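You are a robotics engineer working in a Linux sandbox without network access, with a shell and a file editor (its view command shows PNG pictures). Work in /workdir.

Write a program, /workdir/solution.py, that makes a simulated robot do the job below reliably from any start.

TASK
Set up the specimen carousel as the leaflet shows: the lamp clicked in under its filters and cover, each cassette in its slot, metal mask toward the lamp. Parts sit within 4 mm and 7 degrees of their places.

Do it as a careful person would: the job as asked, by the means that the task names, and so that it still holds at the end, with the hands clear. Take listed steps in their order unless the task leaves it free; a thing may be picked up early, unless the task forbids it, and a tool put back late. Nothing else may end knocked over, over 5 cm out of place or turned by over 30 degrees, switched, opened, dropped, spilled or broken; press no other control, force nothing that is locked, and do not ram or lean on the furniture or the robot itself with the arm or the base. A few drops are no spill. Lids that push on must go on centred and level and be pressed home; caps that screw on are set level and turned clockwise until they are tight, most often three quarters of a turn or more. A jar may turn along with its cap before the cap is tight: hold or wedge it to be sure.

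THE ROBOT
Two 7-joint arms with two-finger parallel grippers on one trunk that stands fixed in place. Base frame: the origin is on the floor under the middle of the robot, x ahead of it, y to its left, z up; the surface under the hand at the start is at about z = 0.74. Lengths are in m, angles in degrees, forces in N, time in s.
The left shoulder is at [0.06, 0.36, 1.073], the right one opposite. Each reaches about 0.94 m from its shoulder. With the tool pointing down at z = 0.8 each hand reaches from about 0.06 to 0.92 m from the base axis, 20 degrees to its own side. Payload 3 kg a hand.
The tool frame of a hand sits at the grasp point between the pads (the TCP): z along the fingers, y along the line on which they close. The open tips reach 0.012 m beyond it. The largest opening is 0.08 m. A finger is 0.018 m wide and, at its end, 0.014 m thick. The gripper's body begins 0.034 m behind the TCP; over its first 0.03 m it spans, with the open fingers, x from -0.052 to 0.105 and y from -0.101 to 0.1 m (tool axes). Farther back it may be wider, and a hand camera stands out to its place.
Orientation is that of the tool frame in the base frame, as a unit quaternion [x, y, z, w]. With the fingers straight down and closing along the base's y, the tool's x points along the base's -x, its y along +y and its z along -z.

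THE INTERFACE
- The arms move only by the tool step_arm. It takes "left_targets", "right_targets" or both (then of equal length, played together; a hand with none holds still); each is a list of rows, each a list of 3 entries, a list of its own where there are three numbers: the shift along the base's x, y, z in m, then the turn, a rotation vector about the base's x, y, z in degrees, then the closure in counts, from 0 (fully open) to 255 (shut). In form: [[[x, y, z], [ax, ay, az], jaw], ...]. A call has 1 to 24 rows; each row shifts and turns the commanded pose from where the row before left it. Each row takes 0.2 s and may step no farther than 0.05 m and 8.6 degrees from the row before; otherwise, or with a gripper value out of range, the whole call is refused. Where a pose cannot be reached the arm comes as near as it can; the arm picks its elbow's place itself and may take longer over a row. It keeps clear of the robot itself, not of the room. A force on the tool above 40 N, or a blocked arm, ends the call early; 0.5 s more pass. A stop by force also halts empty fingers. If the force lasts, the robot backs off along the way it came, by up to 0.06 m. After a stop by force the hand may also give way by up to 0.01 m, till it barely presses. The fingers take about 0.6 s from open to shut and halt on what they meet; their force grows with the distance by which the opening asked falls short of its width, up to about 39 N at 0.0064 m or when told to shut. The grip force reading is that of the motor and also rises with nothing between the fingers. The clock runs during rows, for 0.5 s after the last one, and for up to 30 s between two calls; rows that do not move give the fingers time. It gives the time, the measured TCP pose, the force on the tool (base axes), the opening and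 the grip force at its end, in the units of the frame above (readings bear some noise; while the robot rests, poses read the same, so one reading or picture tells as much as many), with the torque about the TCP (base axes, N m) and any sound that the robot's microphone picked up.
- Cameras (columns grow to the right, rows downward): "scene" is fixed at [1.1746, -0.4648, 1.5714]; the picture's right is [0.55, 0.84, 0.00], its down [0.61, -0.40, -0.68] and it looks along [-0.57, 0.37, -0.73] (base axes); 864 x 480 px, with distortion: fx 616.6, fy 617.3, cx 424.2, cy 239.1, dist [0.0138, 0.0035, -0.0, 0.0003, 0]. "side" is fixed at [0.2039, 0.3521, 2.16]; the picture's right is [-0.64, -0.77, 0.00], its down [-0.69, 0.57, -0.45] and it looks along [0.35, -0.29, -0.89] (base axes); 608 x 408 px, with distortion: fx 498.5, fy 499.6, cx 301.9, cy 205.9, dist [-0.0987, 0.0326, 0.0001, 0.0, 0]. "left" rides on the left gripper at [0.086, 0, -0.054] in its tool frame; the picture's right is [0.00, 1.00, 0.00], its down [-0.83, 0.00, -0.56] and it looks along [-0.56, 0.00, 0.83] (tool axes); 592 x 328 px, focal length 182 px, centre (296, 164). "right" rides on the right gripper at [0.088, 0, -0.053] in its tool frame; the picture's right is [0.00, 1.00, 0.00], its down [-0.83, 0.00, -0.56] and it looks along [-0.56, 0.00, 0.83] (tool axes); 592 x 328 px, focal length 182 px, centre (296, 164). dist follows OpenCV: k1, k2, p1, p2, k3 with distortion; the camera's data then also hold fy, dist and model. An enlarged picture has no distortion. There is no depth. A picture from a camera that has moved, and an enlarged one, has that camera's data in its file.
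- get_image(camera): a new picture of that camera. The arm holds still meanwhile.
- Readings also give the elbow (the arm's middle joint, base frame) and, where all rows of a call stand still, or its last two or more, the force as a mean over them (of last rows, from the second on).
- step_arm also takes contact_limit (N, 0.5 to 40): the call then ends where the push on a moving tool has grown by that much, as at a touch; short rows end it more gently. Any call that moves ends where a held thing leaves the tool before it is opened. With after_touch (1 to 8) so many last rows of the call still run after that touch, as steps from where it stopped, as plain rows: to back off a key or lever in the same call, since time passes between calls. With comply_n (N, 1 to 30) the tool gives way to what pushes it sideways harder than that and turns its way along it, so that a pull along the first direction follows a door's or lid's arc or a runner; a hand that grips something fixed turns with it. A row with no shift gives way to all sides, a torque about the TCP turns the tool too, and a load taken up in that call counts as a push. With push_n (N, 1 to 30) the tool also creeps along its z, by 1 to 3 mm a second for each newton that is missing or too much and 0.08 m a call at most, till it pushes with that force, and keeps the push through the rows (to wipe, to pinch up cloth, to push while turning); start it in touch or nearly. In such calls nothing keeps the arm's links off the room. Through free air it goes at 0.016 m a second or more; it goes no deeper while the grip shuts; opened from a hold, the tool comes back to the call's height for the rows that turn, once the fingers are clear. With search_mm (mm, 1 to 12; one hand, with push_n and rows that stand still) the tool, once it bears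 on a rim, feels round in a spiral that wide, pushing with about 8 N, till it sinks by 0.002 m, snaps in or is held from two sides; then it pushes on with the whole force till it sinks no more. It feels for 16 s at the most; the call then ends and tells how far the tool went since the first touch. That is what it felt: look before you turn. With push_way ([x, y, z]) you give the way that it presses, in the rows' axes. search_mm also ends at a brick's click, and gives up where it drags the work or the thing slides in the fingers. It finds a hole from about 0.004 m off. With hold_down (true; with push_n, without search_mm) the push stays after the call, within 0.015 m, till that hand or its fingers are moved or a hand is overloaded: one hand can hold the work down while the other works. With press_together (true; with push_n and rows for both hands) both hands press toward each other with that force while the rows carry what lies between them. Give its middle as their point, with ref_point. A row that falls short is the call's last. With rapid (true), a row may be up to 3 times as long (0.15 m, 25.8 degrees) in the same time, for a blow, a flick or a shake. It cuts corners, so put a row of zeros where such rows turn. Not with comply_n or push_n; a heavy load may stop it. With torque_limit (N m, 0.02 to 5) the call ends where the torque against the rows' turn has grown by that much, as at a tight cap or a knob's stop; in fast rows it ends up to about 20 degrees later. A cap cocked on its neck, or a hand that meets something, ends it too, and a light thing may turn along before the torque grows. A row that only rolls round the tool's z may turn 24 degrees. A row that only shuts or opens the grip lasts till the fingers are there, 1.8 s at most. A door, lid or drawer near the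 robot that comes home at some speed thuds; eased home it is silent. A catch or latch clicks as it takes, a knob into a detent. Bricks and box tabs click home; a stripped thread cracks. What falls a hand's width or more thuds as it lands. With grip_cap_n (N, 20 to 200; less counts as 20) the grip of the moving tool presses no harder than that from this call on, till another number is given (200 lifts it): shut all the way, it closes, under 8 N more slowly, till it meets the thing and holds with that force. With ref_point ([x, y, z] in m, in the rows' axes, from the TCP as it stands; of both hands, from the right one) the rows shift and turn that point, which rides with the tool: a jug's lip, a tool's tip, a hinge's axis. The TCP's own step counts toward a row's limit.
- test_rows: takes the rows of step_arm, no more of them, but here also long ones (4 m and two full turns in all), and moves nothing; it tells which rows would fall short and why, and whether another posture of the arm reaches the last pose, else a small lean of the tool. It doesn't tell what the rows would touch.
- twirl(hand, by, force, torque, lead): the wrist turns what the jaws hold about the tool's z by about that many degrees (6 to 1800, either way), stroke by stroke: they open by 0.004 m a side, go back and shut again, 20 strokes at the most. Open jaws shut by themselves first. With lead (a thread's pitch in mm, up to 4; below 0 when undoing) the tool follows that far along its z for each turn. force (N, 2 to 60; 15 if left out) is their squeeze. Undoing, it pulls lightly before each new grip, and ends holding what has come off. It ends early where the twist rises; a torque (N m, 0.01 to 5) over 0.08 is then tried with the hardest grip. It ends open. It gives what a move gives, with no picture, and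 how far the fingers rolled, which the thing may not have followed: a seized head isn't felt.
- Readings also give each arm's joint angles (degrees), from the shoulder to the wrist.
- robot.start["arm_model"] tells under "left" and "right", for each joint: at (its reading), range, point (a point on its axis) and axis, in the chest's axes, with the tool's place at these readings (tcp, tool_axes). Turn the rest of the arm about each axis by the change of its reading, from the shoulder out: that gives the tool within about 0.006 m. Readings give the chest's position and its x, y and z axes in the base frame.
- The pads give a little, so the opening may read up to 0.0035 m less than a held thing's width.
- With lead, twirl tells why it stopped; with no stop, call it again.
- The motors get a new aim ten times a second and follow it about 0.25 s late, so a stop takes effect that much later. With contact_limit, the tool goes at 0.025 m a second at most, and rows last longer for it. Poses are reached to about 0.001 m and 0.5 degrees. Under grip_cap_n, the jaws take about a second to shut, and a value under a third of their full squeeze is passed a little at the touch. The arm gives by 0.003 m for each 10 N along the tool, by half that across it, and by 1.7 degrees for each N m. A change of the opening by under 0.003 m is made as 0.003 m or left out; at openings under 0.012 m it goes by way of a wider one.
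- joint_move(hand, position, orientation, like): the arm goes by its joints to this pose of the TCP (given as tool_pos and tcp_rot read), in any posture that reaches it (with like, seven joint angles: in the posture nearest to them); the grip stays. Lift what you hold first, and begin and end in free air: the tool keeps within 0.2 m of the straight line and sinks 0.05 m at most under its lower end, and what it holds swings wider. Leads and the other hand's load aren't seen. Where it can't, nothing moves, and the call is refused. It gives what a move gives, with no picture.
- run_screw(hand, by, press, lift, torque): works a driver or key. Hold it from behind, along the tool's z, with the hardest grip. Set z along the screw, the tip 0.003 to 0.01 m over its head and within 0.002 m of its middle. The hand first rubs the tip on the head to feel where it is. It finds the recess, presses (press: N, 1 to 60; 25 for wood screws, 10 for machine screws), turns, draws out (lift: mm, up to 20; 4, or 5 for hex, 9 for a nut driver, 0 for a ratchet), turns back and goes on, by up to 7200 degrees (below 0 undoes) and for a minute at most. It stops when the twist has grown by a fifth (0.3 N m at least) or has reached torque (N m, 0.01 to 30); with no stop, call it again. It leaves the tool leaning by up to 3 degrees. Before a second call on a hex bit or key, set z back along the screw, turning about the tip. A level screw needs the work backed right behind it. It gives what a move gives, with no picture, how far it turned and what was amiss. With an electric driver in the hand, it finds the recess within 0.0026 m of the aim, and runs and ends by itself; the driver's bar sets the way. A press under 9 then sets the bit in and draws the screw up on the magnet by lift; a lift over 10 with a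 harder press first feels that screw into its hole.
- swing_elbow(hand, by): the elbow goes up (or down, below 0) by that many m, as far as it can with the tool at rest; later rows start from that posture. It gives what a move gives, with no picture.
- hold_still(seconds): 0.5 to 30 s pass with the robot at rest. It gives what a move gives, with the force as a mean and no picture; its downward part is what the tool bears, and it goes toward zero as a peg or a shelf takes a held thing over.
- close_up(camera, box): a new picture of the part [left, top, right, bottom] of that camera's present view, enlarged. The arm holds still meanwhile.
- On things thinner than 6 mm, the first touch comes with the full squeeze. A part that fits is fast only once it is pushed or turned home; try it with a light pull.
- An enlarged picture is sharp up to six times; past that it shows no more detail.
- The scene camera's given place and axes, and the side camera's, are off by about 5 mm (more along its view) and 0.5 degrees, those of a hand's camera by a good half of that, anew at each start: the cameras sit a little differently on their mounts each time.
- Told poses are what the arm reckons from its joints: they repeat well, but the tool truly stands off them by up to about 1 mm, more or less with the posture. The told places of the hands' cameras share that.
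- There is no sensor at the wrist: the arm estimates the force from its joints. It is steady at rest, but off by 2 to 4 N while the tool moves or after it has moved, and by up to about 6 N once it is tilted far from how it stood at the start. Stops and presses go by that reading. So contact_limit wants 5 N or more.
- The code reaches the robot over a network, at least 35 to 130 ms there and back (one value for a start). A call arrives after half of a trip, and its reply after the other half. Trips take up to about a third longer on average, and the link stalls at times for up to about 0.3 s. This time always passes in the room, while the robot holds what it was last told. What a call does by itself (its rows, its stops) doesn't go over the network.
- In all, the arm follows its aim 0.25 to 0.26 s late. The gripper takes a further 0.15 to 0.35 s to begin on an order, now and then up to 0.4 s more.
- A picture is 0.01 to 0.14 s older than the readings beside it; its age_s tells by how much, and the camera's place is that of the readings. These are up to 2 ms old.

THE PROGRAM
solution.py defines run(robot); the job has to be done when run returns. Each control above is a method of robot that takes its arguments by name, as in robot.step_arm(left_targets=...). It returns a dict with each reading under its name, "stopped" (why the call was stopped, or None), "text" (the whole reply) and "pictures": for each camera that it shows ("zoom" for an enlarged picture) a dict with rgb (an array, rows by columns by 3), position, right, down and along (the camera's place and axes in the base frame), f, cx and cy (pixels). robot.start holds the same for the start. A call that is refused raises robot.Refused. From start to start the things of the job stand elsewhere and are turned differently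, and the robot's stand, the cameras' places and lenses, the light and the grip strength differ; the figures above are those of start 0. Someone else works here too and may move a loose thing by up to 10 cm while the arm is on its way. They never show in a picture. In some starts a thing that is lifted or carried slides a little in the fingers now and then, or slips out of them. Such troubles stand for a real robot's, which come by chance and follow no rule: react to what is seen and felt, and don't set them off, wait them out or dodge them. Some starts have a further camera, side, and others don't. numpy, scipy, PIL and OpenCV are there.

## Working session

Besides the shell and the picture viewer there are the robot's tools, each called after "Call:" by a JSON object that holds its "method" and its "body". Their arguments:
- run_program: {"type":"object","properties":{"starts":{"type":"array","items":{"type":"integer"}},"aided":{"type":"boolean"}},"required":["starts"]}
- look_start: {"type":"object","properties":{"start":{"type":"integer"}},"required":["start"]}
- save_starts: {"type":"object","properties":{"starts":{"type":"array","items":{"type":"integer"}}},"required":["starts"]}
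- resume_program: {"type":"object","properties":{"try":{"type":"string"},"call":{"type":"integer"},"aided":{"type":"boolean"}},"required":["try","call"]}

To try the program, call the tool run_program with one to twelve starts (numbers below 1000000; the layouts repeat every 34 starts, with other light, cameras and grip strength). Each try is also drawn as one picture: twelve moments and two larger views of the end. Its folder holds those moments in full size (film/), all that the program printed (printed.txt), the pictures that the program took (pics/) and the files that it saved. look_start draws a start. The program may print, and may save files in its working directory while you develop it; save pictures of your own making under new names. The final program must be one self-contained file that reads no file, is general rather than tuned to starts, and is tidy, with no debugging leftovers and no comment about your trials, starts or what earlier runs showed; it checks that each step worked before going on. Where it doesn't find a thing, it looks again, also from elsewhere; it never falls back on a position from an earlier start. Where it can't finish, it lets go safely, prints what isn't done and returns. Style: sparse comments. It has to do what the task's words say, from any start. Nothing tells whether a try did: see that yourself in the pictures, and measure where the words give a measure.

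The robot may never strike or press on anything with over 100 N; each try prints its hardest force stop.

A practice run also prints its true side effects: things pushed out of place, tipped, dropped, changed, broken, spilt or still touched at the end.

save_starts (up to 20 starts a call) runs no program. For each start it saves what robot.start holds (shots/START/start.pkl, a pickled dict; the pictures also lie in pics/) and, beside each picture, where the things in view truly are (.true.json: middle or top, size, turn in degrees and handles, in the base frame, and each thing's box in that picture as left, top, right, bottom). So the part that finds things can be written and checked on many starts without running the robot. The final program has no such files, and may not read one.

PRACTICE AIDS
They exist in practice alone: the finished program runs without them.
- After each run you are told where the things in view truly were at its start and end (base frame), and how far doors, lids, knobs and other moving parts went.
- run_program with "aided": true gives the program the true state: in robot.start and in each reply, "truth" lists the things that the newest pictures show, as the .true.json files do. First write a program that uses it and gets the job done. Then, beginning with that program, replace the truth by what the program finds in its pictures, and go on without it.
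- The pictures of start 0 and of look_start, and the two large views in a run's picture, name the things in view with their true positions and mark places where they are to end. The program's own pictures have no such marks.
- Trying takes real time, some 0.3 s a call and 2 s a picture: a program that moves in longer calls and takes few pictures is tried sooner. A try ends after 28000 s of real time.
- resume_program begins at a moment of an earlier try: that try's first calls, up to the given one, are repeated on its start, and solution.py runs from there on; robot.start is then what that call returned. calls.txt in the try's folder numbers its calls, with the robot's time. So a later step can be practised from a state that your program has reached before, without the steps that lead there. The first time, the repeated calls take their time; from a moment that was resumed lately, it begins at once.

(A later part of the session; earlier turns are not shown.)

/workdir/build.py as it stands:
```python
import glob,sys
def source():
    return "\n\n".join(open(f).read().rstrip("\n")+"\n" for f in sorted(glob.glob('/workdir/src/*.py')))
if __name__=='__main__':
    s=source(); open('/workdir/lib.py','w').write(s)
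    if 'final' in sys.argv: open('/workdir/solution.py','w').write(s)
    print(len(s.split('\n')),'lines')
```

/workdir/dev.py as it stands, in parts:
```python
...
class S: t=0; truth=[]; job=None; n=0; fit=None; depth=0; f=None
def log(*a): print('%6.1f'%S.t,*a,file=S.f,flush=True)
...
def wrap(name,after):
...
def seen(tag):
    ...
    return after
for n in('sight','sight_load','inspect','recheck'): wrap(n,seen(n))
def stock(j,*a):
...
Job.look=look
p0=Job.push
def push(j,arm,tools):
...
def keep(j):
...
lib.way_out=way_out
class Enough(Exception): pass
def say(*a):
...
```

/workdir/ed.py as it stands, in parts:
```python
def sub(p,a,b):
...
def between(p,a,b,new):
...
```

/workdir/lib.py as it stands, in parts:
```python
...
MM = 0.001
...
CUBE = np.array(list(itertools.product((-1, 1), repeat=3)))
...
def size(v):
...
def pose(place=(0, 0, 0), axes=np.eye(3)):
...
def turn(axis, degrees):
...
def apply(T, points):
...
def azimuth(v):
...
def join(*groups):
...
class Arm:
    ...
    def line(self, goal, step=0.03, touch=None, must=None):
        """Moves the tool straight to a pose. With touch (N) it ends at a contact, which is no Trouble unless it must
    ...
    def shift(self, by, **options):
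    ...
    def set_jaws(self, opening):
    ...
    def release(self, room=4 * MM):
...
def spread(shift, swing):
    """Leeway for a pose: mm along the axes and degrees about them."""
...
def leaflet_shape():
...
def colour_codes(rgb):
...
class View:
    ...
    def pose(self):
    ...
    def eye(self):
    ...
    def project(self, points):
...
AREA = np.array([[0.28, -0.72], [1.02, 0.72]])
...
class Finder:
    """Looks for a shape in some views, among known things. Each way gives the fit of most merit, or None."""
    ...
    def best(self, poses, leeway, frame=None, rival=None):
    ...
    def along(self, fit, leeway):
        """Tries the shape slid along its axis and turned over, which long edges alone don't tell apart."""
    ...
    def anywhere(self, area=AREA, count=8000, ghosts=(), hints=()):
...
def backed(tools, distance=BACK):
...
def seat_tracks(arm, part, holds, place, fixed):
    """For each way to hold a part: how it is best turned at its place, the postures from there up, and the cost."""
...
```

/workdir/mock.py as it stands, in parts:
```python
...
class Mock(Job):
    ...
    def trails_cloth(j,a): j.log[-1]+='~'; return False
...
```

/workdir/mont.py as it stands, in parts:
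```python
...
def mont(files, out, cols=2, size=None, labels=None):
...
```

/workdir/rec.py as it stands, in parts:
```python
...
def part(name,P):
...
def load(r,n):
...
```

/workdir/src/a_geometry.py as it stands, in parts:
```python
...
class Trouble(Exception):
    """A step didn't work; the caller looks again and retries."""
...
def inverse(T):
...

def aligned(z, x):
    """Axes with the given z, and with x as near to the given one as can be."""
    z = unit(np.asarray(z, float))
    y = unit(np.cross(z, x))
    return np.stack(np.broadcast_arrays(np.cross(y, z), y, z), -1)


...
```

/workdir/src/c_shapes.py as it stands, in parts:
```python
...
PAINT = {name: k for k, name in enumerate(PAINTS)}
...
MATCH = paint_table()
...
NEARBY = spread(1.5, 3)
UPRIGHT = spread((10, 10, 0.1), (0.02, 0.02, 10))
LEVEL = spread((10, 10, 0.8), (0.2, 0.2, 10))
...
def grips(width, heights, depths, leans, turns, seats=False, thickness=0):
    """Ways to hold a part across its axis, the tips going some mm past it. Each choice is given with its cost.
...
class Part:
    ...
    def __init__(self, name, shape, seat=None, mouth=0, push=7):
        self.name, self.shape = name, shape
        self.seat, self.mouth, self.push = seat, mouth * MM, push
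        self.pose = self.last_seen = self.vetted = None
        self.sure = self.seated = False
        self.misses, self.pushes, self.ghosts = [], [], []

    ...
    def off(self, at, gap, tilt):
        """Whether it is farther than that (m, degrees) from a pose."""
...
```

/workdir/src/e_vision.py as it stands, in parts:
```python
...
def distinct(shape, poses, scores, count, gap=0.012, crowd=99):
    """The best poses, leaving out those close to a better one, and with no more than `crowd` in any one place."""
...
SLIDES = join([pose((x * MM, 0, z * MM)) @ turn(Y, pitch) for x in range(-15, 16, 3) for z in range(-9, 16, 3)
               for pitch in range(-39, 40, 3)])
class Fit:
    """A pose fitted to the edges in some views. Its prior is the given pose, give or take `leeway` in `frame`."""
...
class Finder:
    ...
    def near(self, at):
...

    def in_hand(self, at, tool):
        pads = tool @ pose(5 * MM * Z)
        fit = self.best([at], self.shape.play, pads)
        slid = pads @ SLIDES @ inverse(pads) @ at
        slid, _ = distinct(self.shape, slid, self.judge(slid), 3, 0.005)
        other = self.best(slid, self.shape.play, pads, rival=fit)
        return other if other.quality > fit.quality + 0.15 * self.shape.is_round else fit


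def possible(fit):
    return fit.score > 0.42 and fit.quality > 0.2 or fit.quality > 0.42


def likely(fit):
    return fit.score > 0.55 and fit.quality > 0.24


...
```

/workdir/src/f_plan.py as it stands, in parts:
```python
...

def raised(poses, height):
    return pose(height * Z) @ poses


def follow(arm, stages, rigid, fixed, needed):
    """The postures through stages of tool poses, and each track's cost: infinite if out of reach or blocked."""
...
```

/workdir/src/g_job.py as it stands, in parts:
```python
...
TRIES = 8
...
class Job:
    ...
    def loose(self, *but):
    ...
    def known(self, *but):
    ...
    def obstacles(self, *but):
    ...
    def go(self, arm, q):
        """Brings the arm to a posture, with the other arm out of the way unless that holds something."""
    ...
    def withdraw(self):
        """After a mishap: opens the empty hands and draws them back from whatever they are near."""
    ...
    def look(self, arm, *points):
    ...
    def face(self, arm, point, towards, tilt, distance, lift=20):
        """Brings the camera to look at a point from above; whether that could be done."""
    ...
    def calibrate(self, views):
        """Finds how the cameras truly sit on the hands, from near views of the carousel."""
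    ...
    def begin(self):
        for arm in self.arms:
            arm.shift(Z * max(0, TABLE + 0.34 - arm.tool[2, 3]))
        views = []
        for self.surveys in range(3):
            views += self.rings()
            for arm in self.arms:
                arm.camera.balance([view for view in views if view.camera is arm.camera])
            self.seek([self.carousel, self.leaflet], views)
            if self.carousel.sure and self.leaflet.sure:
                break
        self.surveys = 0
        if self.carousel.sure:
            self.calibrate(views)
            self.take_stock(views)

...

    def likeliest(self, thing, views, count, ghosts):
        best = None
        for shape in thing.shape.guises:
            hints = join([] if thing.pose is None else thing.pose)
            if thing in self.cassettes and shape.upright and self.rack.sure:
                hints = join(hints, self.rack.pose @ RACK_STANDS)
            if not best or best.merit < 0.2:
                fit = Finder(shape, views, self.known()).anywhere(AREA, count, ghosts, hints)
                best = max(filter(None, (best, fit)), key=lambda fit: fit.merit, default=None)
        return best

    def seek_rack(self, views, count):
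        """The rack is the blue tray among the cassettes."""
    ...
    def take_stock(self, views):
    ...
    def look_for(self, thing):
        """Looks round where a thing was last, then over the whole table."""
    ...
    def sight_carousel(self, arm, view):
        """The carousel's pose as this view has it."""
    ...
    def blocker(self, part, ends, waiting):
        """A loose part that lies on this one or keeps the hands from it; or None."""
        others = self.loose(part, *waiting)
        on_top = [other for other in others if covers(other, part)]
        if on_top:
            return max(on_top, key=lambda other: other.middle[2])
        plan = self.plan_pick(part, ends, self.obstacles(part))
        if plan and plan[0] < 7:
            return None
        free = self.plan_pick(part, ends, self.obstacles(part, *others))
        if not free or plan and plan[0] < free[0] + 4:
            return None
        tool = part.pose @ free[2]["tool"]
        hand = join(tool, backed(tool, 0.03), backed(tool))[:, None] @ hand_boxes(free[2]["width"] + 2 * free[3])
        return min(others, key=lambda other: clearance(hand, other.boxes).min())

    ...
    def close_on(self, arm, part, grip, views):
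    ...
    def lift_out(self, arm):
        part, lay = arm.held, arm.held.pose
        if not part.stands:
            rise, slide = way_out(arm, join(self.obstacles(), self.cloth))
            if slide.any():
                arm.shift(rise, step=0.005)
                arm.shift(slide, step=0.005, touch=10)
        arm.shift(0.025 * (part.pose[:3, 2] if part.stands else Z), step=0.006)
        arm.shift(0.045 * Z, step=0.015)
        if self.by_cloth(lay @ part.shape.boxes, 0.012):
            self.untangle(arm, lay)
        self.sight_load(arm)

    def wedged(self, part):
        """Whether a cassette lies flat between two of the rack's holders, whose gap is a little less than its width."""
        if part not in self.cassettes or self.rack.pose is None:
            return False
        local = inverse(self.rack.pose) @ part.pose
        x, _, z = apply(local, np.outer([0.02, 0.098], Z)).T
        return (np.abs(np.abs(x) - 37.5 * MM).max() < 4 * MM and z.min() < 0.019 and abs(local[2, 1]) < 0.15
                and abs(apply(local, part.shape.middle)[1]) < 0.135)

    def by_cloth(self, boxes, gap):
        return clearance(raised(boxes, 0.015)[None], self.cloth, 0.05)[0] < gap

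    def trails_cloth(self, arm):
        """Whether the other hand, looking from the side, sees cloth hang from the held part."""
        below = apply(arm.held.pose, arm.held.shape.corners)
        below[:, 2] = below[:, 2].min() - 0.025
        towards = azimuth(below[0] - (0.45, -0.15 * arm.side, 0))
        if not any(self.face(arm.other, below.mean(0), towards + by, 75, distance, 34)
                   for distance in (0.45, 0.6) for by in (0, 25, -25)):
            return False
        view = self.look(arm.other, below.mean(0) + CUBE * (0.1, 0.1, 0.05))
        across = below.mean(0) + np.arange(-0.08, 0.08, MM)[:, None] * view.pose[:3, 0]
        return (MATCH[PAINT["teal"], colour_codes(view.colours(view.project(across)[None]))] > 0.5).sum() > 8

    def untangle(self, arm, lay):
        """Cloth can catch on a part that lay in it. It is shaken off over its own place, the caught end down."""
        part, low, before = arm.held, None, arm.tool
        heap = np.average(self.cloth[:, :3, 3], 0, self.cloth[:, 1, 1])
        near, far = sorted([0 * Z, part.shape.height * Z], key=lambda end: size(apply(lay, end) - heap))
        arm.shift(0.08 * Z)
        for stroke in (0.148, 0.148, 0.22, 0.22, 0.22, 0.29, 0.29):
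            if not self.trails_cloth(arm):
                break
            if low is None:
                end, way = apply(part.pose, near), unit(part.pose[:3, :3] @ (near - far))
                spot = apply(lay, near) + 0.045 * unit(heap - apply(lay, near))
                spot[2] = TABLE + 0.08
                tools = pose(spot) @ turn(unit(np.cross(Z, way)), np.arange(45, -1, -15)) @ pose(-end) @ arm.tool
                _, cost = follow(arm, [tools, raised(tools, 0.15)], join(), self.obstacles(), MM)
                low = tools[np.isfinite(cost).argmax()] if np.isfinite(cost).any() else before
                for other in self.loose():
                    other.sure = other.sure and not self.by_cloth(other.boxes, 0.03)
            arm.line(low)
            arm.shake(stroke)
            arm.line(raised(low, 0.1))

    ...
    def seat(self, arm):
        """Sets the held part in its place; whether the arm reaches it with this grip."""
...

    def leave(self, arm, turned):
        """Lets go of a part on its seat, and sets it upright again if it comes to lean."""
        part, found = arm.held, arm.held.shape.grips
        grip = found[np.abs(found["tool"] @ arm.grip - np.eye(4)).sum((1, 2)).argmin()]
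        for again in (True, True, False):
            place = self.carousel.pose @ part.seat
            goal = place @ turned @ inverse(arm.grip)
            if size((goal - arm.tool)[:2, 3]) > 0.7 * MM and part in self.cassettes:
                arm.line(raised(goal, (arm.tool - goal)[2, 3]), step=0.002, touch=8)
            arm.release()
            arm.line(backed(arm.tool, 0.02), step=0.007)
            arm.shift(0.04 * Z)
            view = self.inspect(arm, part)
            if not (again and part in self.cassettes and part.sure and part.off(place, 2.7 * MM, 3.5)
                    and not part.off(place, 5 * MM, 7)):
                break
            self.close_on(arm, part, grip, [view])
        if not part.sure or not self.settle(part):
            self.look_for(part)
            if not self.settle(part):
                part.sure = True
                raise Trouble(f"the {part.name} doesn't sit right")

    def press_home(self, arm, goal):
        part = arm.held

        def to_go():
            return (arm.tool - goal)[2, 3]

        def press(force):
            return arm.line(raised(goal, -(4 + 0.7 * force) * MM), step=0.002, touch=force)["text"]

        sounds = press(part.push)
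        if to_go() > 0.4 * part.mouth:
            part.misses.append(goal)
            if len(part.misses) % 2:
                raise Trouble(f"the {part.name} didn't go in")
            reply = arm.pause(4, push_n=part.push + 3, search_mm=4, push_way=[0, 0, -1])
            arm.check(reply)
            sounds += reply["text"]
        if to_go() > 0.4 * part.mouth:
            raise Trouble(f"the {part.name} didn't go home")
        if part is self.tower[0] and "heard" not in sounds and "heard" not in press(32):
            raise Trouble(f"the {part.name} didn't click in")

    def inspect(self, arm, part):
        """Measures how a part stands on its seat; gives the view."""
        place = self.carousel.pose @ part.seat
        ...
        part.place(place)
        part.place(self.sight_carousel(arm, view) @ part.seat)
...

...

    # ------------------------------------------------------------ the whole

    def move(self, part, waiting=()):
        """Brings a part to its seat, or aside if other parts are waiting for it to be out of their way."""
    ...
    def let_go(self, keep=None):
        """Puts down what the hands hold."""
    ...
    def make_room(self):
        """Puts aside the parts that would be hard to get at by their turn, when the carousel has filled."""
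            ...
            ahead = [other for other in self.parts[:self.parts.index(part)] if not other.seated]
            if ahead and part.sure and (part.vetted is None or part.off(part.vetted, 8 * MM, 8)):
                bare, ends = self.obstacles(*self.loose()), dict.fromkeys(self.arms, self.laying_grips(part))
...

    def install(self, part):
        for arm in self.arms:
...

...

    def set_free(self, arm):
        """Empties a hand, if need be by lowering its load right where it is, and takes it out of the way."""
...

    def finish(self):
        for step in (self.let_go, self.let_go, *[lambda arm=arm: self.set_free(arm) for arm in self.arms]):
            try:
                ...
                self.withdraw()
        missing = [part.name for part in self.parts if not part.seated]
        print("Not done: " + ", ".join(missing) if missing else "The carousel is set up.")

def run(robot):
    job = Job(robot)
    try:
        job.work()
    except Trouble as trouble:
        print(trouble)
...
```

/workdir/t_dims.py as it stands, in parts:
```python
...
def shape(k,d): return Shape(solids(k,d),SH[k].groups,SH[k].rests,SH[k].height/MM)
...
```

```bash
cd /workdir; cat > t_ax.py <<'E'
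import rec,glob,sys
from lib import *
def truth_of(d):
    key={'lamp':'xenon','cover':'cover','narrow filter':'narrow','wide filter':'wide'}[d['name']]
    return [t for t in d['truth'] if key in t['name']]
for run,ns in (('023_start19',(4,5,7,9,12,154,155,156)),('023_start20',None),('023_start22',None)):
    fs=[glob.glob('runs/%s/rec/%03d_*'%(run,n))[0] for n in ns] if ns else [f for f in sorted(glob.glob('runs/%s/rec/*sight_load*'%run)) if any(k in f for k in('lamp','narrow','wide','cover'))][::2]
    for f in fs:
        d=rec.load(None,f); p=d['part']; tool=d['tools'][d['V'][0].camera.name]; F=Finder(p.shape,d['V'],d['K']); pads=tool@pose(5*MM*Z); t=truth_of(d)
        o=[]
        for s in (-3,0,3,6,9,12):
            fit=F.best([d['start']@pose(-s*MM*Z)],spread((.4,.4,1.5),(2,4,1)) if p.name!='cover' else spread((.4,.4,1.5),.3),pads)
            o.append('%.2f/%.2f(%+.0f)'%(fit.quality,fit.score,(apply(fit.pose,p.shape.middle)-t[0]['centre'])[2]*1e3))
        print(f.split('/')[-1][:3],d['name'][:6],' '.join(o))
E
python3 t_ax.py
```

```text
004 lamp 0.39/0.53(+8) 0.39/0.53(+8) 0.48/0.55(+0) 0.48/0.55(+0) 0.46/0.55(-0) 0.32/0.56(-6)
005 lamp 0.30/0.33(+12) 0.34/0.33(+4) 0.37/0.33(+4) 0.36/0.33(+3) 0.35/0.34(-1) 0.34/0.34(-2)
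007 lamp 0.39/0.33(+11) 0.37/0.33(+11) 0.34/0.33(+4) 0.53/0.34(-0) 0.53/0.34(-1) 0.53/0.34(-1)
009 lamp 0.37/0.33(+11) 0.30/0.33(+10) 0.40/0.34(+2) 0.53/0.35(-0) 0.53/0.35(-1) 0.53/0.35(-1)
012 lamp 0.35/0.34(+7) 0.34/0.34(+7) 0.40/0.34(+4) 0.55/0.35(-0) 0.40/0.34(+0) 0.28/0.32(-6)
154 narrow 0.22/0.29(+8) 0.20/0.29(+6) 0.50/0.54(+1) 0.50/0.54(+1) 0.51/0.54(+0) 0.28/0.31(-7)
155 narrow 0.29/0.31(+8) 0.30/0.30(+7) 0.51/0.36(+1) 0.51/0.36(+1) 0.51/0.36(+1) 0.31/0.31(-7)
156 narrow 0.31/0.31(+8) 0.32/0.32(+8) 0.54/0.35(+1) 0.54/0.35(+1) 0.53/0.35(+1) 0.33/0.32(-6)
004 lamp 0.48/0.57(+2) 0.45/0.57(+1) 0.51/0.60(-0) 0.36/0.58(-6) 0.37/0.58(-6) 0.25/0.48(-12)
006 lamp 0.52/0.46(-0) 0.51/0.47(-0) 0.53/0.47(-1) 0.38/0.45(-6) 0.35/0.45(-7) 0.29/0.26(-15)
011 narrow 0.42/0.55(+1) 0.43/0.55(+1) 0.43/0.55(+1) 0.25/0.34(-6) 0.21/0.36(-8) 0.23/0.37(-8)
013 narrow 0.61/0.36(+2) 0.62/0.36(+2) 0.62/0.36(+2) 0.30/0.21(-6) 0.29/0.21(-6) 0.24/0.21(-9)
018 wide f 0.54/0.59(+1) 0.55/0.59(+1) 0.55/0.59(+1) 0.27/0.31(-6) 0.27/0.31(-7) 0.24/0.28(-9)
020 wide f 0.60/0.37(+1) 0.60/0.37(+1) 0.60/0.37(+1) 0.29/0.28(-7) 0.25/0.27(-8) 0.24/0.26(-10)
025 cover 0.22/0.46(+0) 0.18/0.46(-1) 0.19/0.47(-1) 0.19/0.47(-2) 0.05/0.49(-9) 0.04/0.45(-13)
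027 cover 0.26/0.53(-1) 0.26/0.53(-1) 0.26/0.53(-2) 0.10/0.52(-7) 0.11/0.44(-11) 0.10/0.44(-12)
004 lamp 0.45/0.59(+1) 0.44/0.59(+0) 0.48/0.59(-0) 0.33/0.60(-7) 0.33/0.58(-8) 0.33/0.54(-10)
006 lamp 0.49/0.53(+0) 0.50/0.53(-0) 0.50/0.53(-0) 0.31/0.43(-6) 0.27/0.41(-7) 0.28/0.36(-12)
011 narrow 0.45/0.56(+0) 0.45/0.56(+0) 0.45/0.56(+0) 0.21/0.40(-7) 0.20/0.39(-8) 0.21/0.39(-8)
013 narrow 0.61/0.38(+1) 0.62/0.38(+1) 0.61/0.38(+1) 0.31/0.22(-6) 0.32/0.22(-6) 0.29/0.22(-7)
018 wide f 0.55/0.58(-0) 0.55/0.58(-0) 0.55/0.58(-0) 0.27/0.34(-7) 0.24/0.33(-8) 0.21/0.29(-10)
020 wide f 0.51/0.32(+0) 0.51/0.32(+0) 0.51/0.32(+0) 0.28/0.25(-7) 0.25/0.25(-9) 0.25/0.25(-10)
025 cover 0.25/0.51(+2) 0.24/0.51(+2) 0.23/0.50(+1) 0.19/0.49(+0) 0.07/0.51(-5) 0.03/0.52(-11)
027 cover 0.28/0.49(-1) 0.30/0.48(-1) 0.30/0.46(-2) 0.30/0.45(-2) 0.09/0.45(-9) 0.09/0.43(-14)
```

```bash
cd /workdir; cat > e1.py <<'E'
from ed import *
between('e_vision.py','    def in_hand(','def possible(','''    def in_hand(self, at, tool):
        """A held part may have slid or swung between the pads."""
        pads = tool @ pose(5 * MM * Z)
        fit = self.best([at], self.shape.play, pads)
        slid = pads @ SLIDES @ inverse(pads) @ at
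        slid, _ = distinct(self.shape, slid, self.judge(slid), 3, 0.005)
        other = self.best(slid, self.shape.play, pads, rival=fit)
        if not self.shape.is_round:
            return other
        sunk = raised(at, np.array([[4], [-4], [-8], [-12]]) * MM)
        fits = [other] + [self.best([start], np.maximum(self.shape.play, spread((0, 0, 1.5), 0)), pads) for start in sunk]
        return max([fit] + [rival for rival in fits if rival.quality > fit.quality + (0.15 if rival is other else 0.07)],
                   key=lambda fit: fit.quality)


''')
sub('f_plan.py','''def raised(poses, height):
    return pose(height * Z) @ poses


''','')
sub('a_geometry.py','def aligned(','''def raised(poses, height):
    return pose(height * Z) @ poses


def aligned(''')
sub('g_job.py','''        if to_go() > 0.4 * part.mouth:
            raise Trouble(f"the {part.name} didn't go home")''','''        if to_go() > 0.4 * part.mouth:
            part.sure = len(part.misses) % 4 > 0
            raise Trouble(f"the {part.name} didn't go home")''')
E
python3 e1.py; python3 build.py; cat ed.py | head -20; ls shots/32/pics; head -12 runs/023_start32/log.txt | cut -c1-200; python3 mont.py v/a.png 2 700 shots/32/pics/*scene.png shots/4/pics/*scene.png
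```

```text
2188 lines
def sub(p,a,b):
    p='/workdir/src/'+p; s=open(p).read(); assert s.count(a)>=1,(p,a[:60]); open(p,'w').write(s.replace(a,b))
def between(p,a,b,new):
    p='/workdir/src/'+p; s=open(p).read(); i=s.index(a); j=s.index(b,i) if b else len(s); open(p,'w').write(s[:i]+new+s[j:])
000_left.json
000_left.png
000_left.true.json
000_right.json
000_right.png
000_right.true.json
000_scene.json
000_scene.png
000_scene.true.json
000_side.json
000_side.png
000_side.true.json
 145.4 stock leaflet ? cloth 18
 145.4 cams [(array([ 1. , -0.6,  1.6,  0.4, -0.2,  0.3]), array([101.4,  99.8,  99. ])), (array([ 2.4,  4.1,  3.9, -0. ,  0.2,  0.1]), array([100.5, 100. ,  99.6]))]
 145.4 MOVE #202 lamp []
 178.3 !! no clear way for the right arm
 178.3 MOVE #204 lamp []
 180.3 !! no clear way for the right arm
 180.3 MOVE #205 lamp []
 182.9 !! the right arm fell short: out of reach
 182.9 MOVE #207 lamp []
 185.2 !! the right arm fell short: out of reach
 185.2 MOVE #209 lamp []
 187.4 !! the right arm fell short: out of reach
```

View /workdir/v/a.png

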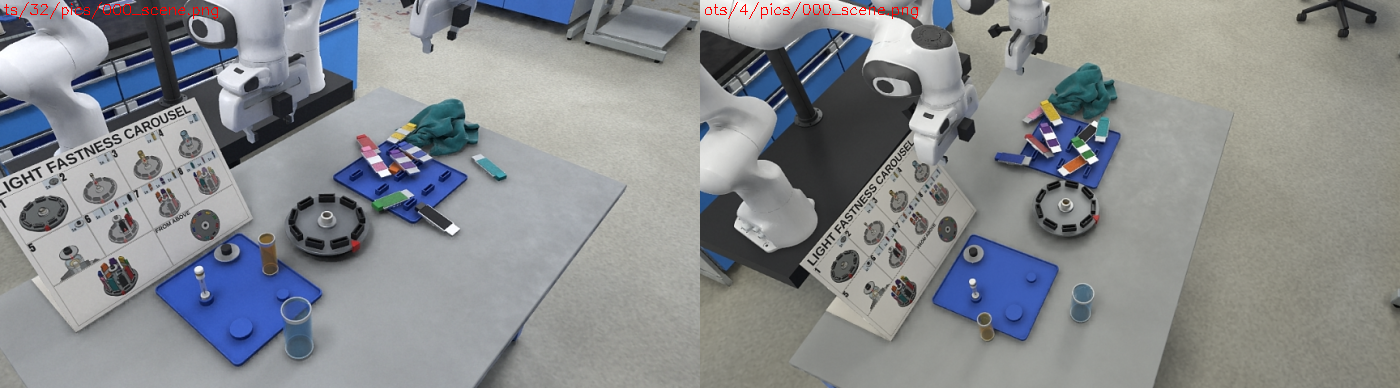

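```bash
cd /workdir; cat > t_leaf.py <<'E'
import rec,glob,sys,time
from lib import *
from mont import mont
d=rec.load('023_start32',1); V=d['V']; print(len(V))
sh=leaflet_shape()
for cnt in (8000,24000):
  for area in (AREA,np.array([[0.15,-0.72],[1.02,0.72]])):
    f=Finder(sh,V,[]).anywhere(area,cnt); print(cnt,area[0],f and (f.pose[:3,3],azimuth(f.pose[:3,0]),f.score,f.quality,f.merit))
print([t for t in d['truth'] if 'leaf' in t['name']])
mont([v.rgb[...,::-1] for v in V[:24] if v.camera.name=='right'][:8],'v/a.png',2,(700,255),[str(i) for i in range(8)])
E
python3 t_leaf.py; python3 - <<'E'
import json,glob
for s in range(34):
    T=json.load(open('/workdir/shots/%d/pics/000_scene.true.json'%s)); T=T if isinstance(T,list) else T.get('things',T)
    c=json.load(open('/workdir/shots/%d/pics/000_scene.json'%s))
    L=[t for t in T if 'leaf' in t['name']]
    print(s,[round(x,2) for x in c['position']],[(t['centre'][:2],t.get('yaw')) for t in L],end=' | ')
E
```

```text
24
8000 [ 0.28 -0.72] (array([ 0.36, -0.41,  0.74]), np.float64(89.60164317167634), np.float64(0.8700729470168795), np.float64(0.4100631032384823), np.float64(0.3104288134346603))
8000 [ 0.15 -0.72] (array([ 0.36, -0.41,  0.74]), np.float64(89.59598508100898), np.float64(0.8699347417250332), np.float64(0.4080592245521325), np.float64(0.3088136939218107))
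24000 [ 0.28 -0.72] (array([ 0.36, -0.41,  0.74]), np.float64(89.59989876599894), np.float64(0.869748992690641), np.float64(0.4098679642298079), np.float64(0.310050077001622))
24000 [ 0.15 -0.72] (array([ 0.36, -0.41,  0.74]), np.float64(89.60454948387422), np.float64(0.8697424999308531), np.float64(0.4163040038476375), np.float64(0.31491400305683714))
[]
0 [1.17, -0.46, 1.57] [([0.89, 0.255], -90.0)] | 1 [1.02, -0.56, 1.67] [([0.409, -0.255], 90.0)] | 2 [1.15, 0.62, 1.49] [([0.364, -0.427], 89.0)] | 3 [1.08, -0.42, 1.71] [] | 4 [1.02, -0.81, 1.95] [([0.409, -0.322], 89.0)] | 5 [1.22, 0.41, 1.56] [] | 6 [1.04, 0.75, 2.01] [] | 7 [-0.0, 0.69, 1.49] [] | 8 [1.19, -0.45, 1.58] [] | 9 [0.97, -1.02, 1.77] [([0.89, 0.255], -90.0)] | 10 [0.33, 0.78, 1.44] [] | 11 [0.51, -0.72, 1.68] [] | 12 [1.0, -0.54, 2.05] [] | 13 [1.26, 0.19, 1.59] [] | 14 [1.13, 0.55, 1.52] [] | 15 [0.92, -0.51, 1.69] [] | 16 [0.04, 0.7, 1.48] [] | 17 [-0.0, 0.69, 1.57] [] | 18 [-0.0, 1.09, 1.75] [] | 19 [0.2, 0.65, 1.42] [] | 20 [0.05, 1.14, 1.6] [] | 21 [0.21, 0.78, 1.43] [] | 22 [0.78, -0.5, 1.7] [([0.878, 0.341], -89.0)] | 23 [1.3, 0.14, 1.52] [] | 24 [0.1, -0.8, 1.45] [] | 25 [1.06, 0.62, 1.57] [] | 26 [0.15, 0.84, 1.5] [] | 27 [0.12, 0.77, 1.47] [] | 28 [0.41, 0.75, 1.57] [] | 29 [-0.01, 0.63, 1.44] [] | 30 [1.11, -0.57, 1.67] [] | 31 [1.0, 0.68, 1.62] [] | 32 [1.2, -0.71, 1.54] [([0.36, -0.405], 90.0)] | 33 [0.01, 1.06, 1.67] [] | 
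```

View /workdir/v/a.png

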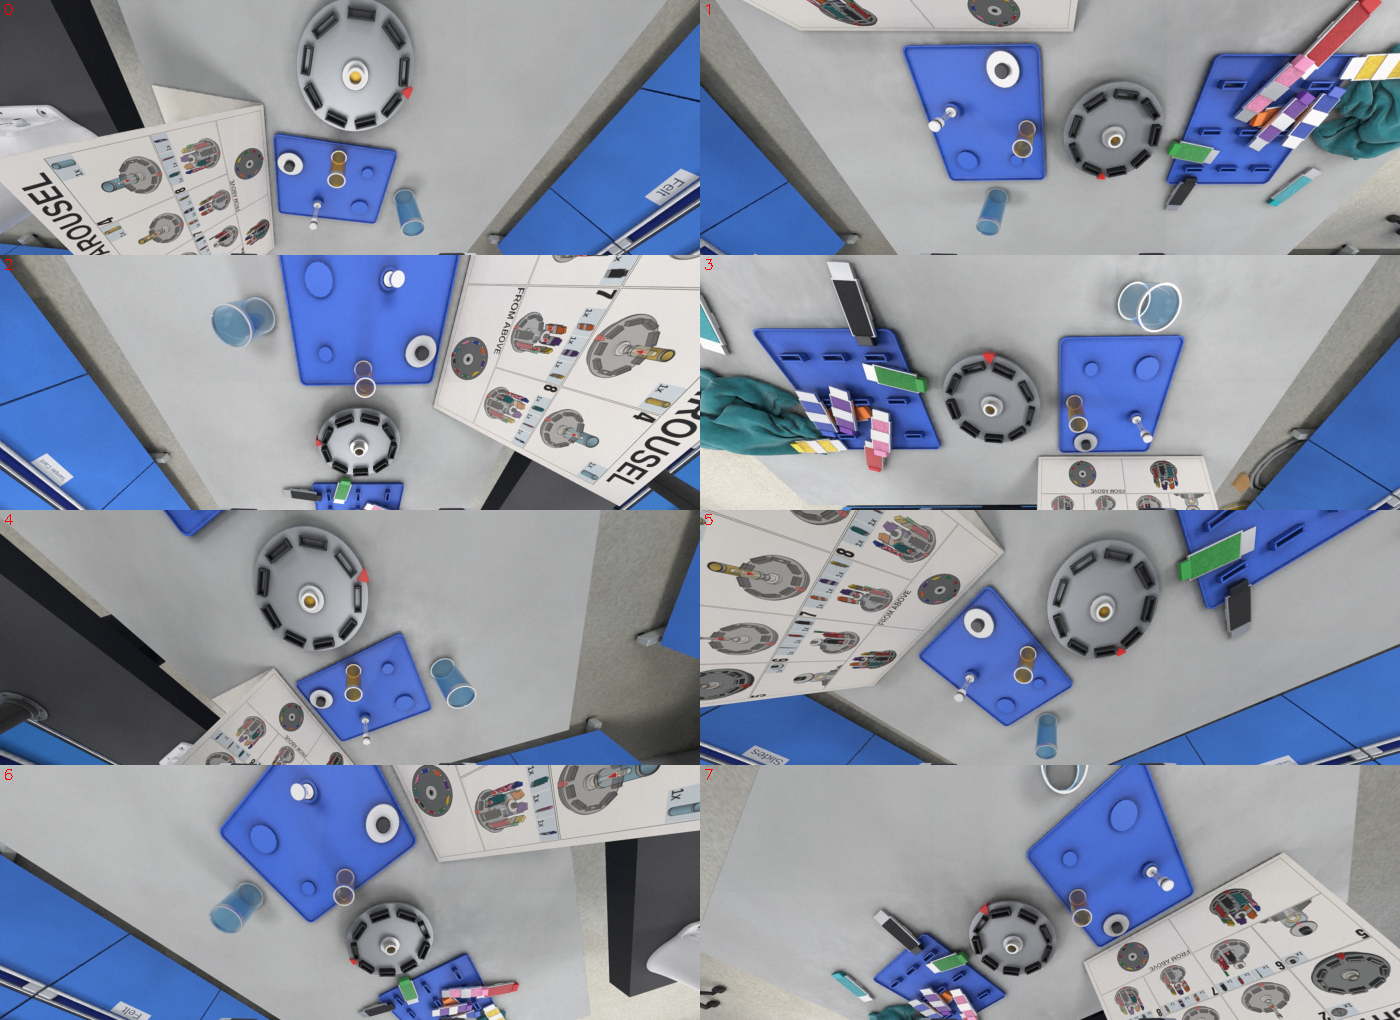

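```bash
cd /workdir; cat > t_leaf.py <<'E'
import rec,glob,sys,time
from lib import *
sh=leaflet_shape()
for run in sys.argv[1:]:
    d=rec.load(run,1); V=d['V'][:8]; K=[k for k in d['K'] if k.name=='carousel']; o=[]
    for cal in (1,0):
        if not cal:
            for v in V: v.camera.offset=np.eye(4)
        f=Finder(sh,V,K).anywhere(AREA,8000); o.append(f and '%s %.0f s%.2f q%.2f'%((f.pose[:2,3]*1e3).round(),azimuth(f.pose[:3,0]),f.score,f.quality))
    print(run,len(d['V']),o)
E
python3 t_leaf.py 023_start32 023_start30 023_start19 023_start21 023_start24 023_start27 023_start33 020_start2 020_start4 020_start1
```

```text
023_start32 24 ['[ 358. -405.] 89 s0.85 q0.38', '[ 357. -408.] 90 s0.84 q0.20']
023_start30 8 ['[ 355. -350.] 90 s0.71 q0.44', '[ 353. -349.] 90 s0.72 q0.37']
023_start19 8 ['[881. 197.] -91 s0.81 q0.44', '[882. 194.] -91 s0.77 q0.33']
023_start21 8 ['[891. 304.] -90 s0.83 q0.40', '[890. 303.] -90 s0.85 q0.41']
023_start24 8 ['[896. 267.] -89 s0.82 q0.43', '[894. 266.] -90 s0.81 q0.36']
023_start27 8 ['[943. 456.] -90 s0.84 q0.45', '[943. 456.] -90 s0.84 q0.27']
023_start33 8 ['[885. 357.] -90 s0.82 q0.43', '[885. 358.] -90 s0.82 q0.40']
020_start2 8 ['[ 362. -426.] 89 s0.83 q0.46', '[ 363. -427.] 89 s0.84 q0.45']Traceback (most recent call last):
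  File "/workdir/t_leaf.py", line 5, in <module>
    d=rec.load(run,1); V=d['V'][:8]; K=[k for k in d['K'] if k.name=='carousel']; o=[]
  File "/workdir/rec.py", line 15, in load
    d=pickle.load(open(n if isinstance(n,str) else glob.glob(rundir(r)+'/rec/%03d_*'%n)[0],'rb')); V=[]; cams={}
                                                             ~~~~~~^^^
  File "/workdir/rec.py", line 13, in rundir
    def rundir(r): return (glob.glob('/workdir/runs/%s'%r) or sorted(glob.glob('/workdir/runs/%s*'%r)))[-1]
                          ~~~~~~~~~~~~~~~~~~~~~~~~~~~~~~~~~~~~~~~~~~~~~~~~~~~~~~~~~~~~~~~~~~~~~~~~~~~~~^^^^
IndexError: list index out of range
```

```bash
cd /workdir; cat > e1.py <<'E'
from ed import *
sub('e_vision.py','''def likely(fit):''','''def rough(fit):
    """Enough for a large thing while the cameras' places are still a little off."""
    return fit.score > 0.66 and fit.quality > 0.1


def likely(fit):''')
between('g_job.py','''            self.seek([self.carousel, self.leaflet], views)''','''    def likeliest(''','''            self.seek([self.carousel, self.leaflet], views, rough)
            if self.carousel.sure and self.leaflet.sure:
                break
        self.surveys = 0
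        if self.carousel.sure:
            self.calibrate(views)
            if self.leaflet.sure:
                self.leaflet.place(Fit(self.leaflet.shape, self.leaflet.pose, views, join(), UPRIGHT).pose)
            self.seek([self.leaflet], views)
            self.take_stock(views)

    def seek(self, things, views, least=possible):
        """Searches the views for those of the things whose place isn't known; the clearest are settled first."""
        for count, good in ((8000, certain), (24000, certain), (24000, likely), (8000, least)):
            for thing in things:
                if thing is self.rack:
                    self.seek_rack(views, count)
                elif not thing.sure and (good is not possible or thing in self.parts):
                    fit = self.likeliest(thing, views, count, thing.ghosts if good is possible else ())
                    if fit and good(fit):
                        (self.set_carousel if thing is self.carousel else thing.place)(fit.pose)

''')
between('g_job.py','''    def leave(self''','''    def press_home(''','''    def leave(self, arm, turned):
        """Lets go of a part on its seat, and sets it upright again if it comes to lean."""
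        part, found = arm.held, arm.held.shape.grips
        grip = found[np.abs(found["tool"] @ arm.grip - np.eye(4)).sum((1, 2)).argmin()]
        for again in (True, True, False):
            place = self.carousel.pose @ part.seat
            goal = place @ turned @ inverse(arm.grip)
            if size((goal - arm.tool)[:2, 3]) > 0.7 * MM and part in self.cassettes:
                arm.line(raised(goal, (arm.tool - goal)[2, 3]), step=0.002, touch=8)
            arm.release()
            arm.line(backed(arm.tool, 0.02), step=0.007)
            arm.shift(0.04 * Z)
            view = self.inspect(arm, part)
            if not (again and self.leans(part)):
                break
            self.close_on(arm, part, grip, [view])
        self.settle(part)

    def leans(self, part):
        place = self.carousel.pose @ part.seat
        return part in self.cassettes and part.sure and part.off(place, 2.7 * MM, 3.5) and not part.off(place, 5.5 * MM, 7)

''')
between('g_job.py','''    def inspect(self''','''    # ------------------------------------------------------------ the whole''','''    def gauge(self, part, views):
        """Measures how a part stands on its seat."""
        place = self.carousel.pose @ part.seat
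        part.place(place)
        finder = Finder(part.looks, views, self.known(part))
        fit = finder.best(place @ turn(Y, np.array([0, -3, 3])), SEATED, place) if part in self.cassettes else None
        if not fit or fit.quality < 0.33:
            other = finder.near(place)
            fit = fit if fit and fit.quality > other.quality - 0.05 else other
        part.place(fit.pose)
        part.sure = fit.quality > 0.2

    def inspect(self, arm, part):
        """Looks at a part on its seat from near by; gives the view."""
        place = self.carousel.pose @ part.seat
        view = self.look(arm, apply(place, part.shape.corners), self.carousel.middle + CUBE * (0.05, 0.05, 0))
        part.place(place)
        self.sight_carousel(arm, view)
        self.gauge(part, [view])
        return view

    def settle(self, part):
        """Counts a part as seated once it is seen in its place."""
        part.seated = False
        if not part.sure or part.off(self.carousel.pose @ part.seat, 4.5 * MM, 6):
            part.sure = False
            self.look_for(part)
            if part.off(self.carousel.pose @ part.seat, 4.5 * MM, 6):
                raise Trouble(f"the {part.name} doesn't sit right")
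        part.place(self.carousel.pose @ part.seat)
        part.seated = True

    def straighten(self, part):
        """Takes a cassette that leans in its slot by the tab, and sets it upright."""
        plans = []
        for arm in self.arms:
            found = part.shape.grips[part.shape.grips["seats"]]
            turned, postures, cost = seat_tracks(arm, part, found["tool"], self.carousel.pose @ part.seat,
                                                 self.obstacles(part))
            k = (cost + found["cost"]).argmin()
            plans.append((cost[k] + found["cost"][k], arm, found[k], turned[k], postures[k, -1]))
        cost, arm, grip, turned, posture = min(plans, key=lambda plan: plan[0])
        if np.isfinite(cost):
            arm.set_jaws(grip["width"] + 9 * MM)
            self.go(arm, posture)
            part.seated = False
            view = self.inspect(arm, part)
            if not self.leans(part):
                return self.settle(part)
            self.close_on(arm, part, grip, [view])
            self.leave(arm, turned)

    def review(self):
        """Looks the carousel over from above, and sees to the parts that no longer stand as they were left."""
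        top, views = self.carousel.middle + 0.1 * Z, []
        for arm, towards in itertools.product(self.arms, (-150, -90, -30, 60)):
            if len(views) < 2 * (1 + self.arms.index(arm)) and self.face(arm, top, towards * arm.side, 18, 0.22):
                views.append(self.look(arm, top + CUBE * (0.09, 0.09, 0.02), self.carousel.middle + CUBE * (0.07, 0.07, 0)))
        if not views:
            return
        self.sight_carousel(arm, views[-1])
        doubted = []
        for part in [part for part in self.parts if part.seated]:
            self.gauge(part, views)
            if not part.sure or part.off(self.carousel.pose @ part.seat, 3 * MM, 4) and part in self.cassettes:
                doubted.append(part)
            part.place(self.carousel.pose @ part.seat)
        for part in doubted:
            if part in self.cassettes:
                self.attempt(self.straighten, part)

''')
sub('c_shapes.py','''UPRIGHT = spread''','''SEATED = spread(0.7, (1, 2.5, 1.5))
UPRIGHT = spread''')
E
python3 e1.py; ls runs/023*/rec/trail*True* runs/02[02]*/rec/trail*True* | sed 's/runs.//;s/.rec.trail/:/;s/_True.png//' | tr '\n' ' '; ls runs/02[0-3]*/rec/trail*False* | wc -l
```

```text
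020_start13:244 020_start15:418 020_start17:498 020_start2:539 020_start2:545 020_start2:551 020_start2:556 020_start2:561 020_start2:566 020_start2:571 020_start26:201 020_start7:559 020_start7:565 020_start7:571 022_start10:1117 022_start11:426 022_start13:261 022_start13:341 022_start17:734 023_start20:958 023_start22:238 023_start22:623 023_start24:338 023_start28:283 023_start28:525 023_start31:398 29
```

```bash
cd /workdir; sed -i 's/part.off(self.carousel.pose @ part.seat, 4.5 \* MM, 6)/part.off(self.carousel.pose @ part.seat, 3.8 * MM, 6)/' src/g_job.py; python3 mont.py v/a.png 5 290 runs/020_start2/rec/trail5{39,45,56,71}_True.png runs/020_start7/rec/trail*_True.png runs/020_start{13,15,17,26}/rec/trail*_True.png runs/022*/rec/trail*True* runs/023*/rec/trail*True*
```

```text
(no output)
```

View /workdir/v/a.png

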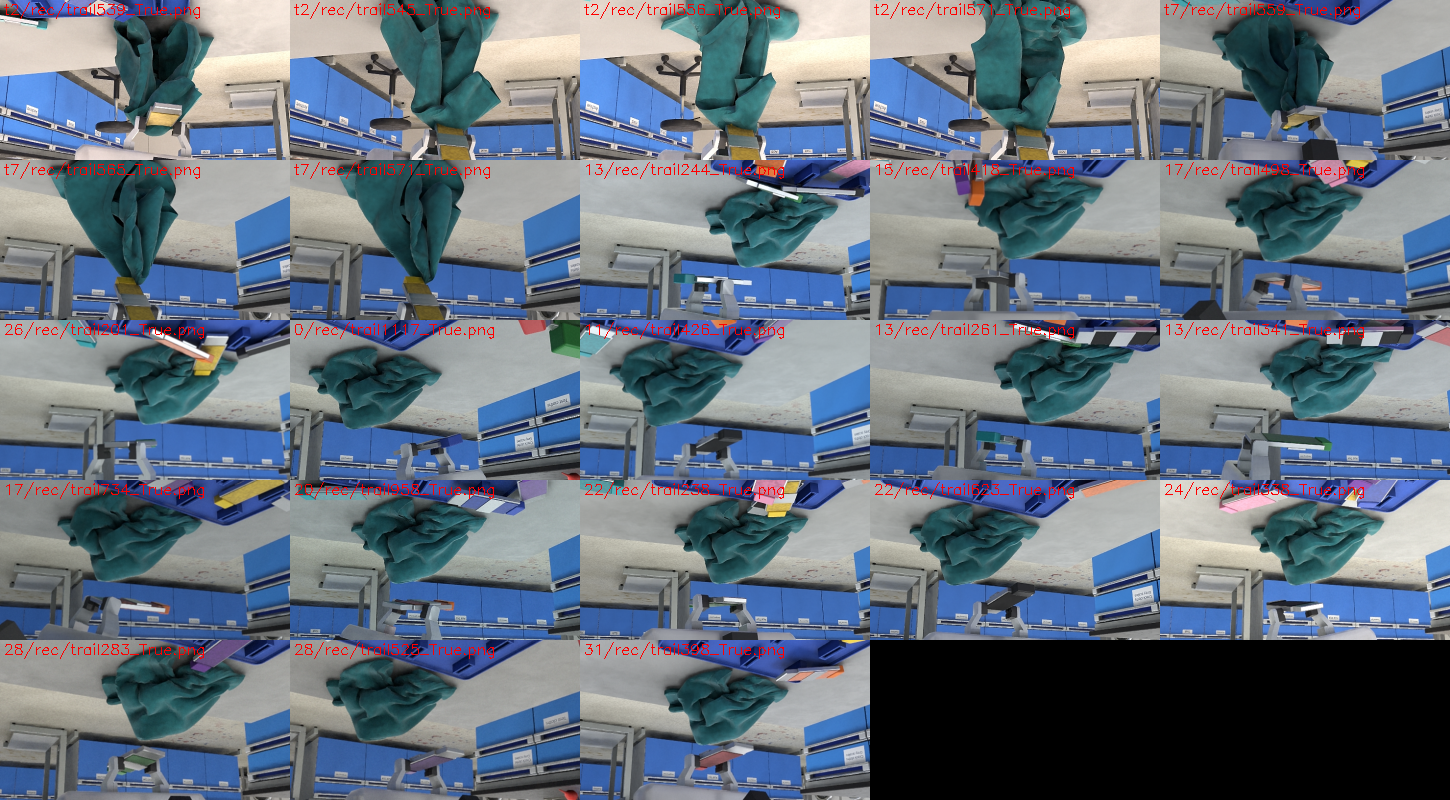

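```bash
cd /workdir; cat > e1.py <<'E'
from ed import *
between('g_job.py','''        below = apply(arm.held.pose, arm.held.shape.corners)''','''    def untangle(''','''        corners = apply(arm.held.pose, arm.held.shape.corners)
        below = np.r_[corners[:, :2].mean(0), corners[:, 2].min() - 0.02]
        towards = azimuth(below - (0.45, -0.15 * arm.side, 0))
        if not any(self.face(arm.other, below, towards + by, 75, distance, 34)
                   for distance in (0.45, 0.6) for by in (0, 25, -25)):
            return False
        view = self.look(arm.other, below + CUBE * (0.1, 0.1, 0.05))
        across = below + np.arange(-0.08, 0.08, MM)[:, None] * view.pose[:3, 0]
        colours = view.colours(view.project(across + np.array([[[0.008]], [[-0.008]]]) * Z))
        return ((MATCH[PAINT["teal"], colour_codes(colours)] > 0.5).sum(1) > 6).all()

''')
sub('g_job.py','''        arm.shift(0.08 * Z)
        for stroke''','''        arm.shift(0.11 * Z)
        for stroke''')
sub('g_job.py','''        part, lay = arm.held, arm.held.pose
        if not part.stands:''','''        part, lay = arm.held, arm.held.pose
        if self.between_holders(part):
            self.ease_out(arm)
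        elif not part.stands:''')
sub('g_job.py','def wedged(self','def between_holders(self')
sub('g_job.py','''    def by_cloth(self''','''    def ease_out(self, arm):
        """Lifts a cassette a little, and gives it up if the rack comes along."""
        part, before = arm.held, arm.tool
        arm.shift(0.015 * Z, step=0.004)
        view = self.look(arm, part.middle + CUBE * (0.07, 0.07, 0))
        finder = Finder(self.rack.shape, [view], self.known(self.rack))
        lifted, left = (finder.best([raised(self.rack.pose, height)], NEARBY).quality for height in (0.013, 0))
        if lifted > left:
            arm.line(before, step=0.004, touch=8)
            arm.release()
            part.stuck = True
            raise Trouble(f"the {part.name} is wedged in the rack")

    def by_cloth(self''')
sub('c_shapes.py','self.sure = self.seated = False','self.sure = self.seated = self.stuck = False')
sub('g_job.py','''        others = self.loose(part, *waiting)
        on_top =''','''        others = [other for other in self.loose(part, *waiting) if not other.stuck]
        on_top =''')
sub('g_job.py','''            if ahead and part.sure and (part.vetted''','''            if ahead and part.sure and not part.stuck and (part.vetted''')
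between('g_job.py','''        for part in [part for part in self.parts if part.seated]:
            self.gauge''','''    # ------------------------------------------------------------ the whole''','''        for part in [part for part in self.cassettes + self.tower[-1:] if part.seated]:
            self.gauge(part, views)
            if not part.sure or part.off(self.carousel.pose @ part.seat, 3 * MM, 4):
                doubted.append(part)
            part.place(self.carousel.pose @ part.seat)
        for part in doubted:
            part.sure = part in self.cassettes
            self.attempt(self.straighten if part.sure else self.settle, part)

''')
between('g_job.py','''    def install(self''','''    def set_free(''','''    def attempt(self, step, *arguments):
        try:
            step(*arguments)
        except Trouble as trouble:
            print(trouble)
            self.withdraw()

    def fetch(self, part, tidy):
        self.let_go(keep=part)
        if tidy and not any(arm.held for arm in self.arms):
            self.make_room()
        self.move(part)

    def install(self, part):
        for arm in self.arms:
            arm.chain.shunned.clear()
        for tried in range(TRIES):
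            if not part.seated and not part.stuck:
                self.attempt(self.fetch, part, tried < 3)

    def work(self):
        self.begin()
        for _ in range(3):
            missing = [part for part in self.parts if not part.seated and not part.stuck]
            if self.carousel.pose is None or not missing:
                break
            for part in missing:
                if part not in self.tower or all(other.seated for other in self.tower[:self.tower.index(part)]):
                    self.install(part)
            self.attempt(self.let_go)
            self.attempt(self.review)

''')
between('g_job.py','''        for step in (self.let_go, self.let_go''','''        missing = [part.name''','''        self.attempt(self.let_go)
        for arm in self.arms:
            self.attempt(self.set_free, arm)
''')
between('g_job.py','''def run(robot):''',None,'''def run(robot):
    job = Job(robot)
    job.attempt(job.work)
    job.finish()
''')
sub('../dev.py',"for n in('sight','sight_load','inspect','recheck'): wrap(n,seen(n))","for n in('sight','sight_load','gauge','recheck'): wrap(n,seen(n))")
sub('../dev.py','''p0=Job.push''','''r0=Job.review
def review(j): log('REVIEW #%d'%S.calls); keep(j); return r0(j)
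Job.review=review
p0=Job.push''')
E
python3 e1.py; python3 build.py; grep -n "inspect\|settle\|def " mock.py | head -60; cat mk.sh
```

```text
2267 lines
5:def truth(s):
14:    def __init__(s,n):
16:    def set(s,arm,q):
19:    def reply(s): s.calls+=1; return dict(s.r,stopped=None,text='heard: snap')
20:    def step_arm(s,left_targets=None,right_targets=None,contact_limit=None,rapid=False,**k):
31:    def joint_move(s,hand,position,orientation,like):
34:def grasp(a,w):
39:    def __init__(s,c): s.camera=c
41:    def begin(j):
66:    def look(j,a,*p): return V(a.camera)
67:    def sight(j,p,v):
70:    def sight_load(j,a,*v): return True
71:    def sight_carousel(j,a,v): return j.carousel.pose
72:    def recheck(j,*a): pass
73:    def look_for(j,p): p.sure=True
74:    def inspect(j,a,p): p.place(j.carousel.pose@p.seat)
75:    def trails_cloth(j,a): j.log[-1]+='~'; return False
76:    def close_on(j,a,p,g,v):
78:    def hand_over(j,a,t): r=Job.hand_over(j,a,t); j.log[-1]+='>' if r else 'x'; return r
79:    def put_down(j,a): r=Job.put_down(j,a); j.log[-1]+='_' if r else '!'; return r
80:    def seat(j,a):
export OMP_NUM_THREADS=1 OPENBLAS_NUM_THREADS=1
echo $@ | tr ' ' '\n' | xargs -P2 -I{} sh -c 'python3 mock.py {} > v/m{}.txt 2>&1'; for s in $@; do cat v/m$s.txt; done
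```

```bash
cd /workdir; sed -i 's/^    def trails_cloth(j,a)/    def review(j): pass\n    def ease_out(j,a): pass\n    def trails_cloth(j,a)/' mock.py; sed -i 's/^class Enough(Exception)/class Enough(BaseException)/' dev.py; cat > solution.py <<'E'
import sys; sys.path.insert(0,'/workdir')
import dev
def run(robot): dev.run(robot,cap=14)
E
time sh mk.sh 32 19 | cut -c1-220
```

```text
32 sim 630 cpu 40 calls 383 jm 81 lamp:R. narrow:R. wide:R. cover:R. green:L>. pink:R_ red:R>. black:L>. purple:L_ blue:L_ orange:L>. purple:L>. yellow:R~>. teal:L>. pink:L>. blue:L>. [The carousel is set up.]
19 sim 635 cpu 43 calls 368 jm 87 lamp:L. narrow:L. wide:L. cover:L. green:R>. red:L>. black:L>. yellow:R_ orange:R>. purple:R2.5>. yellow:R>. teal:R>. pink:R>. blue:R>. [The carousel is set up.]
real	0m48.177s
user	1m30.341s
sys	0m1.122s
```

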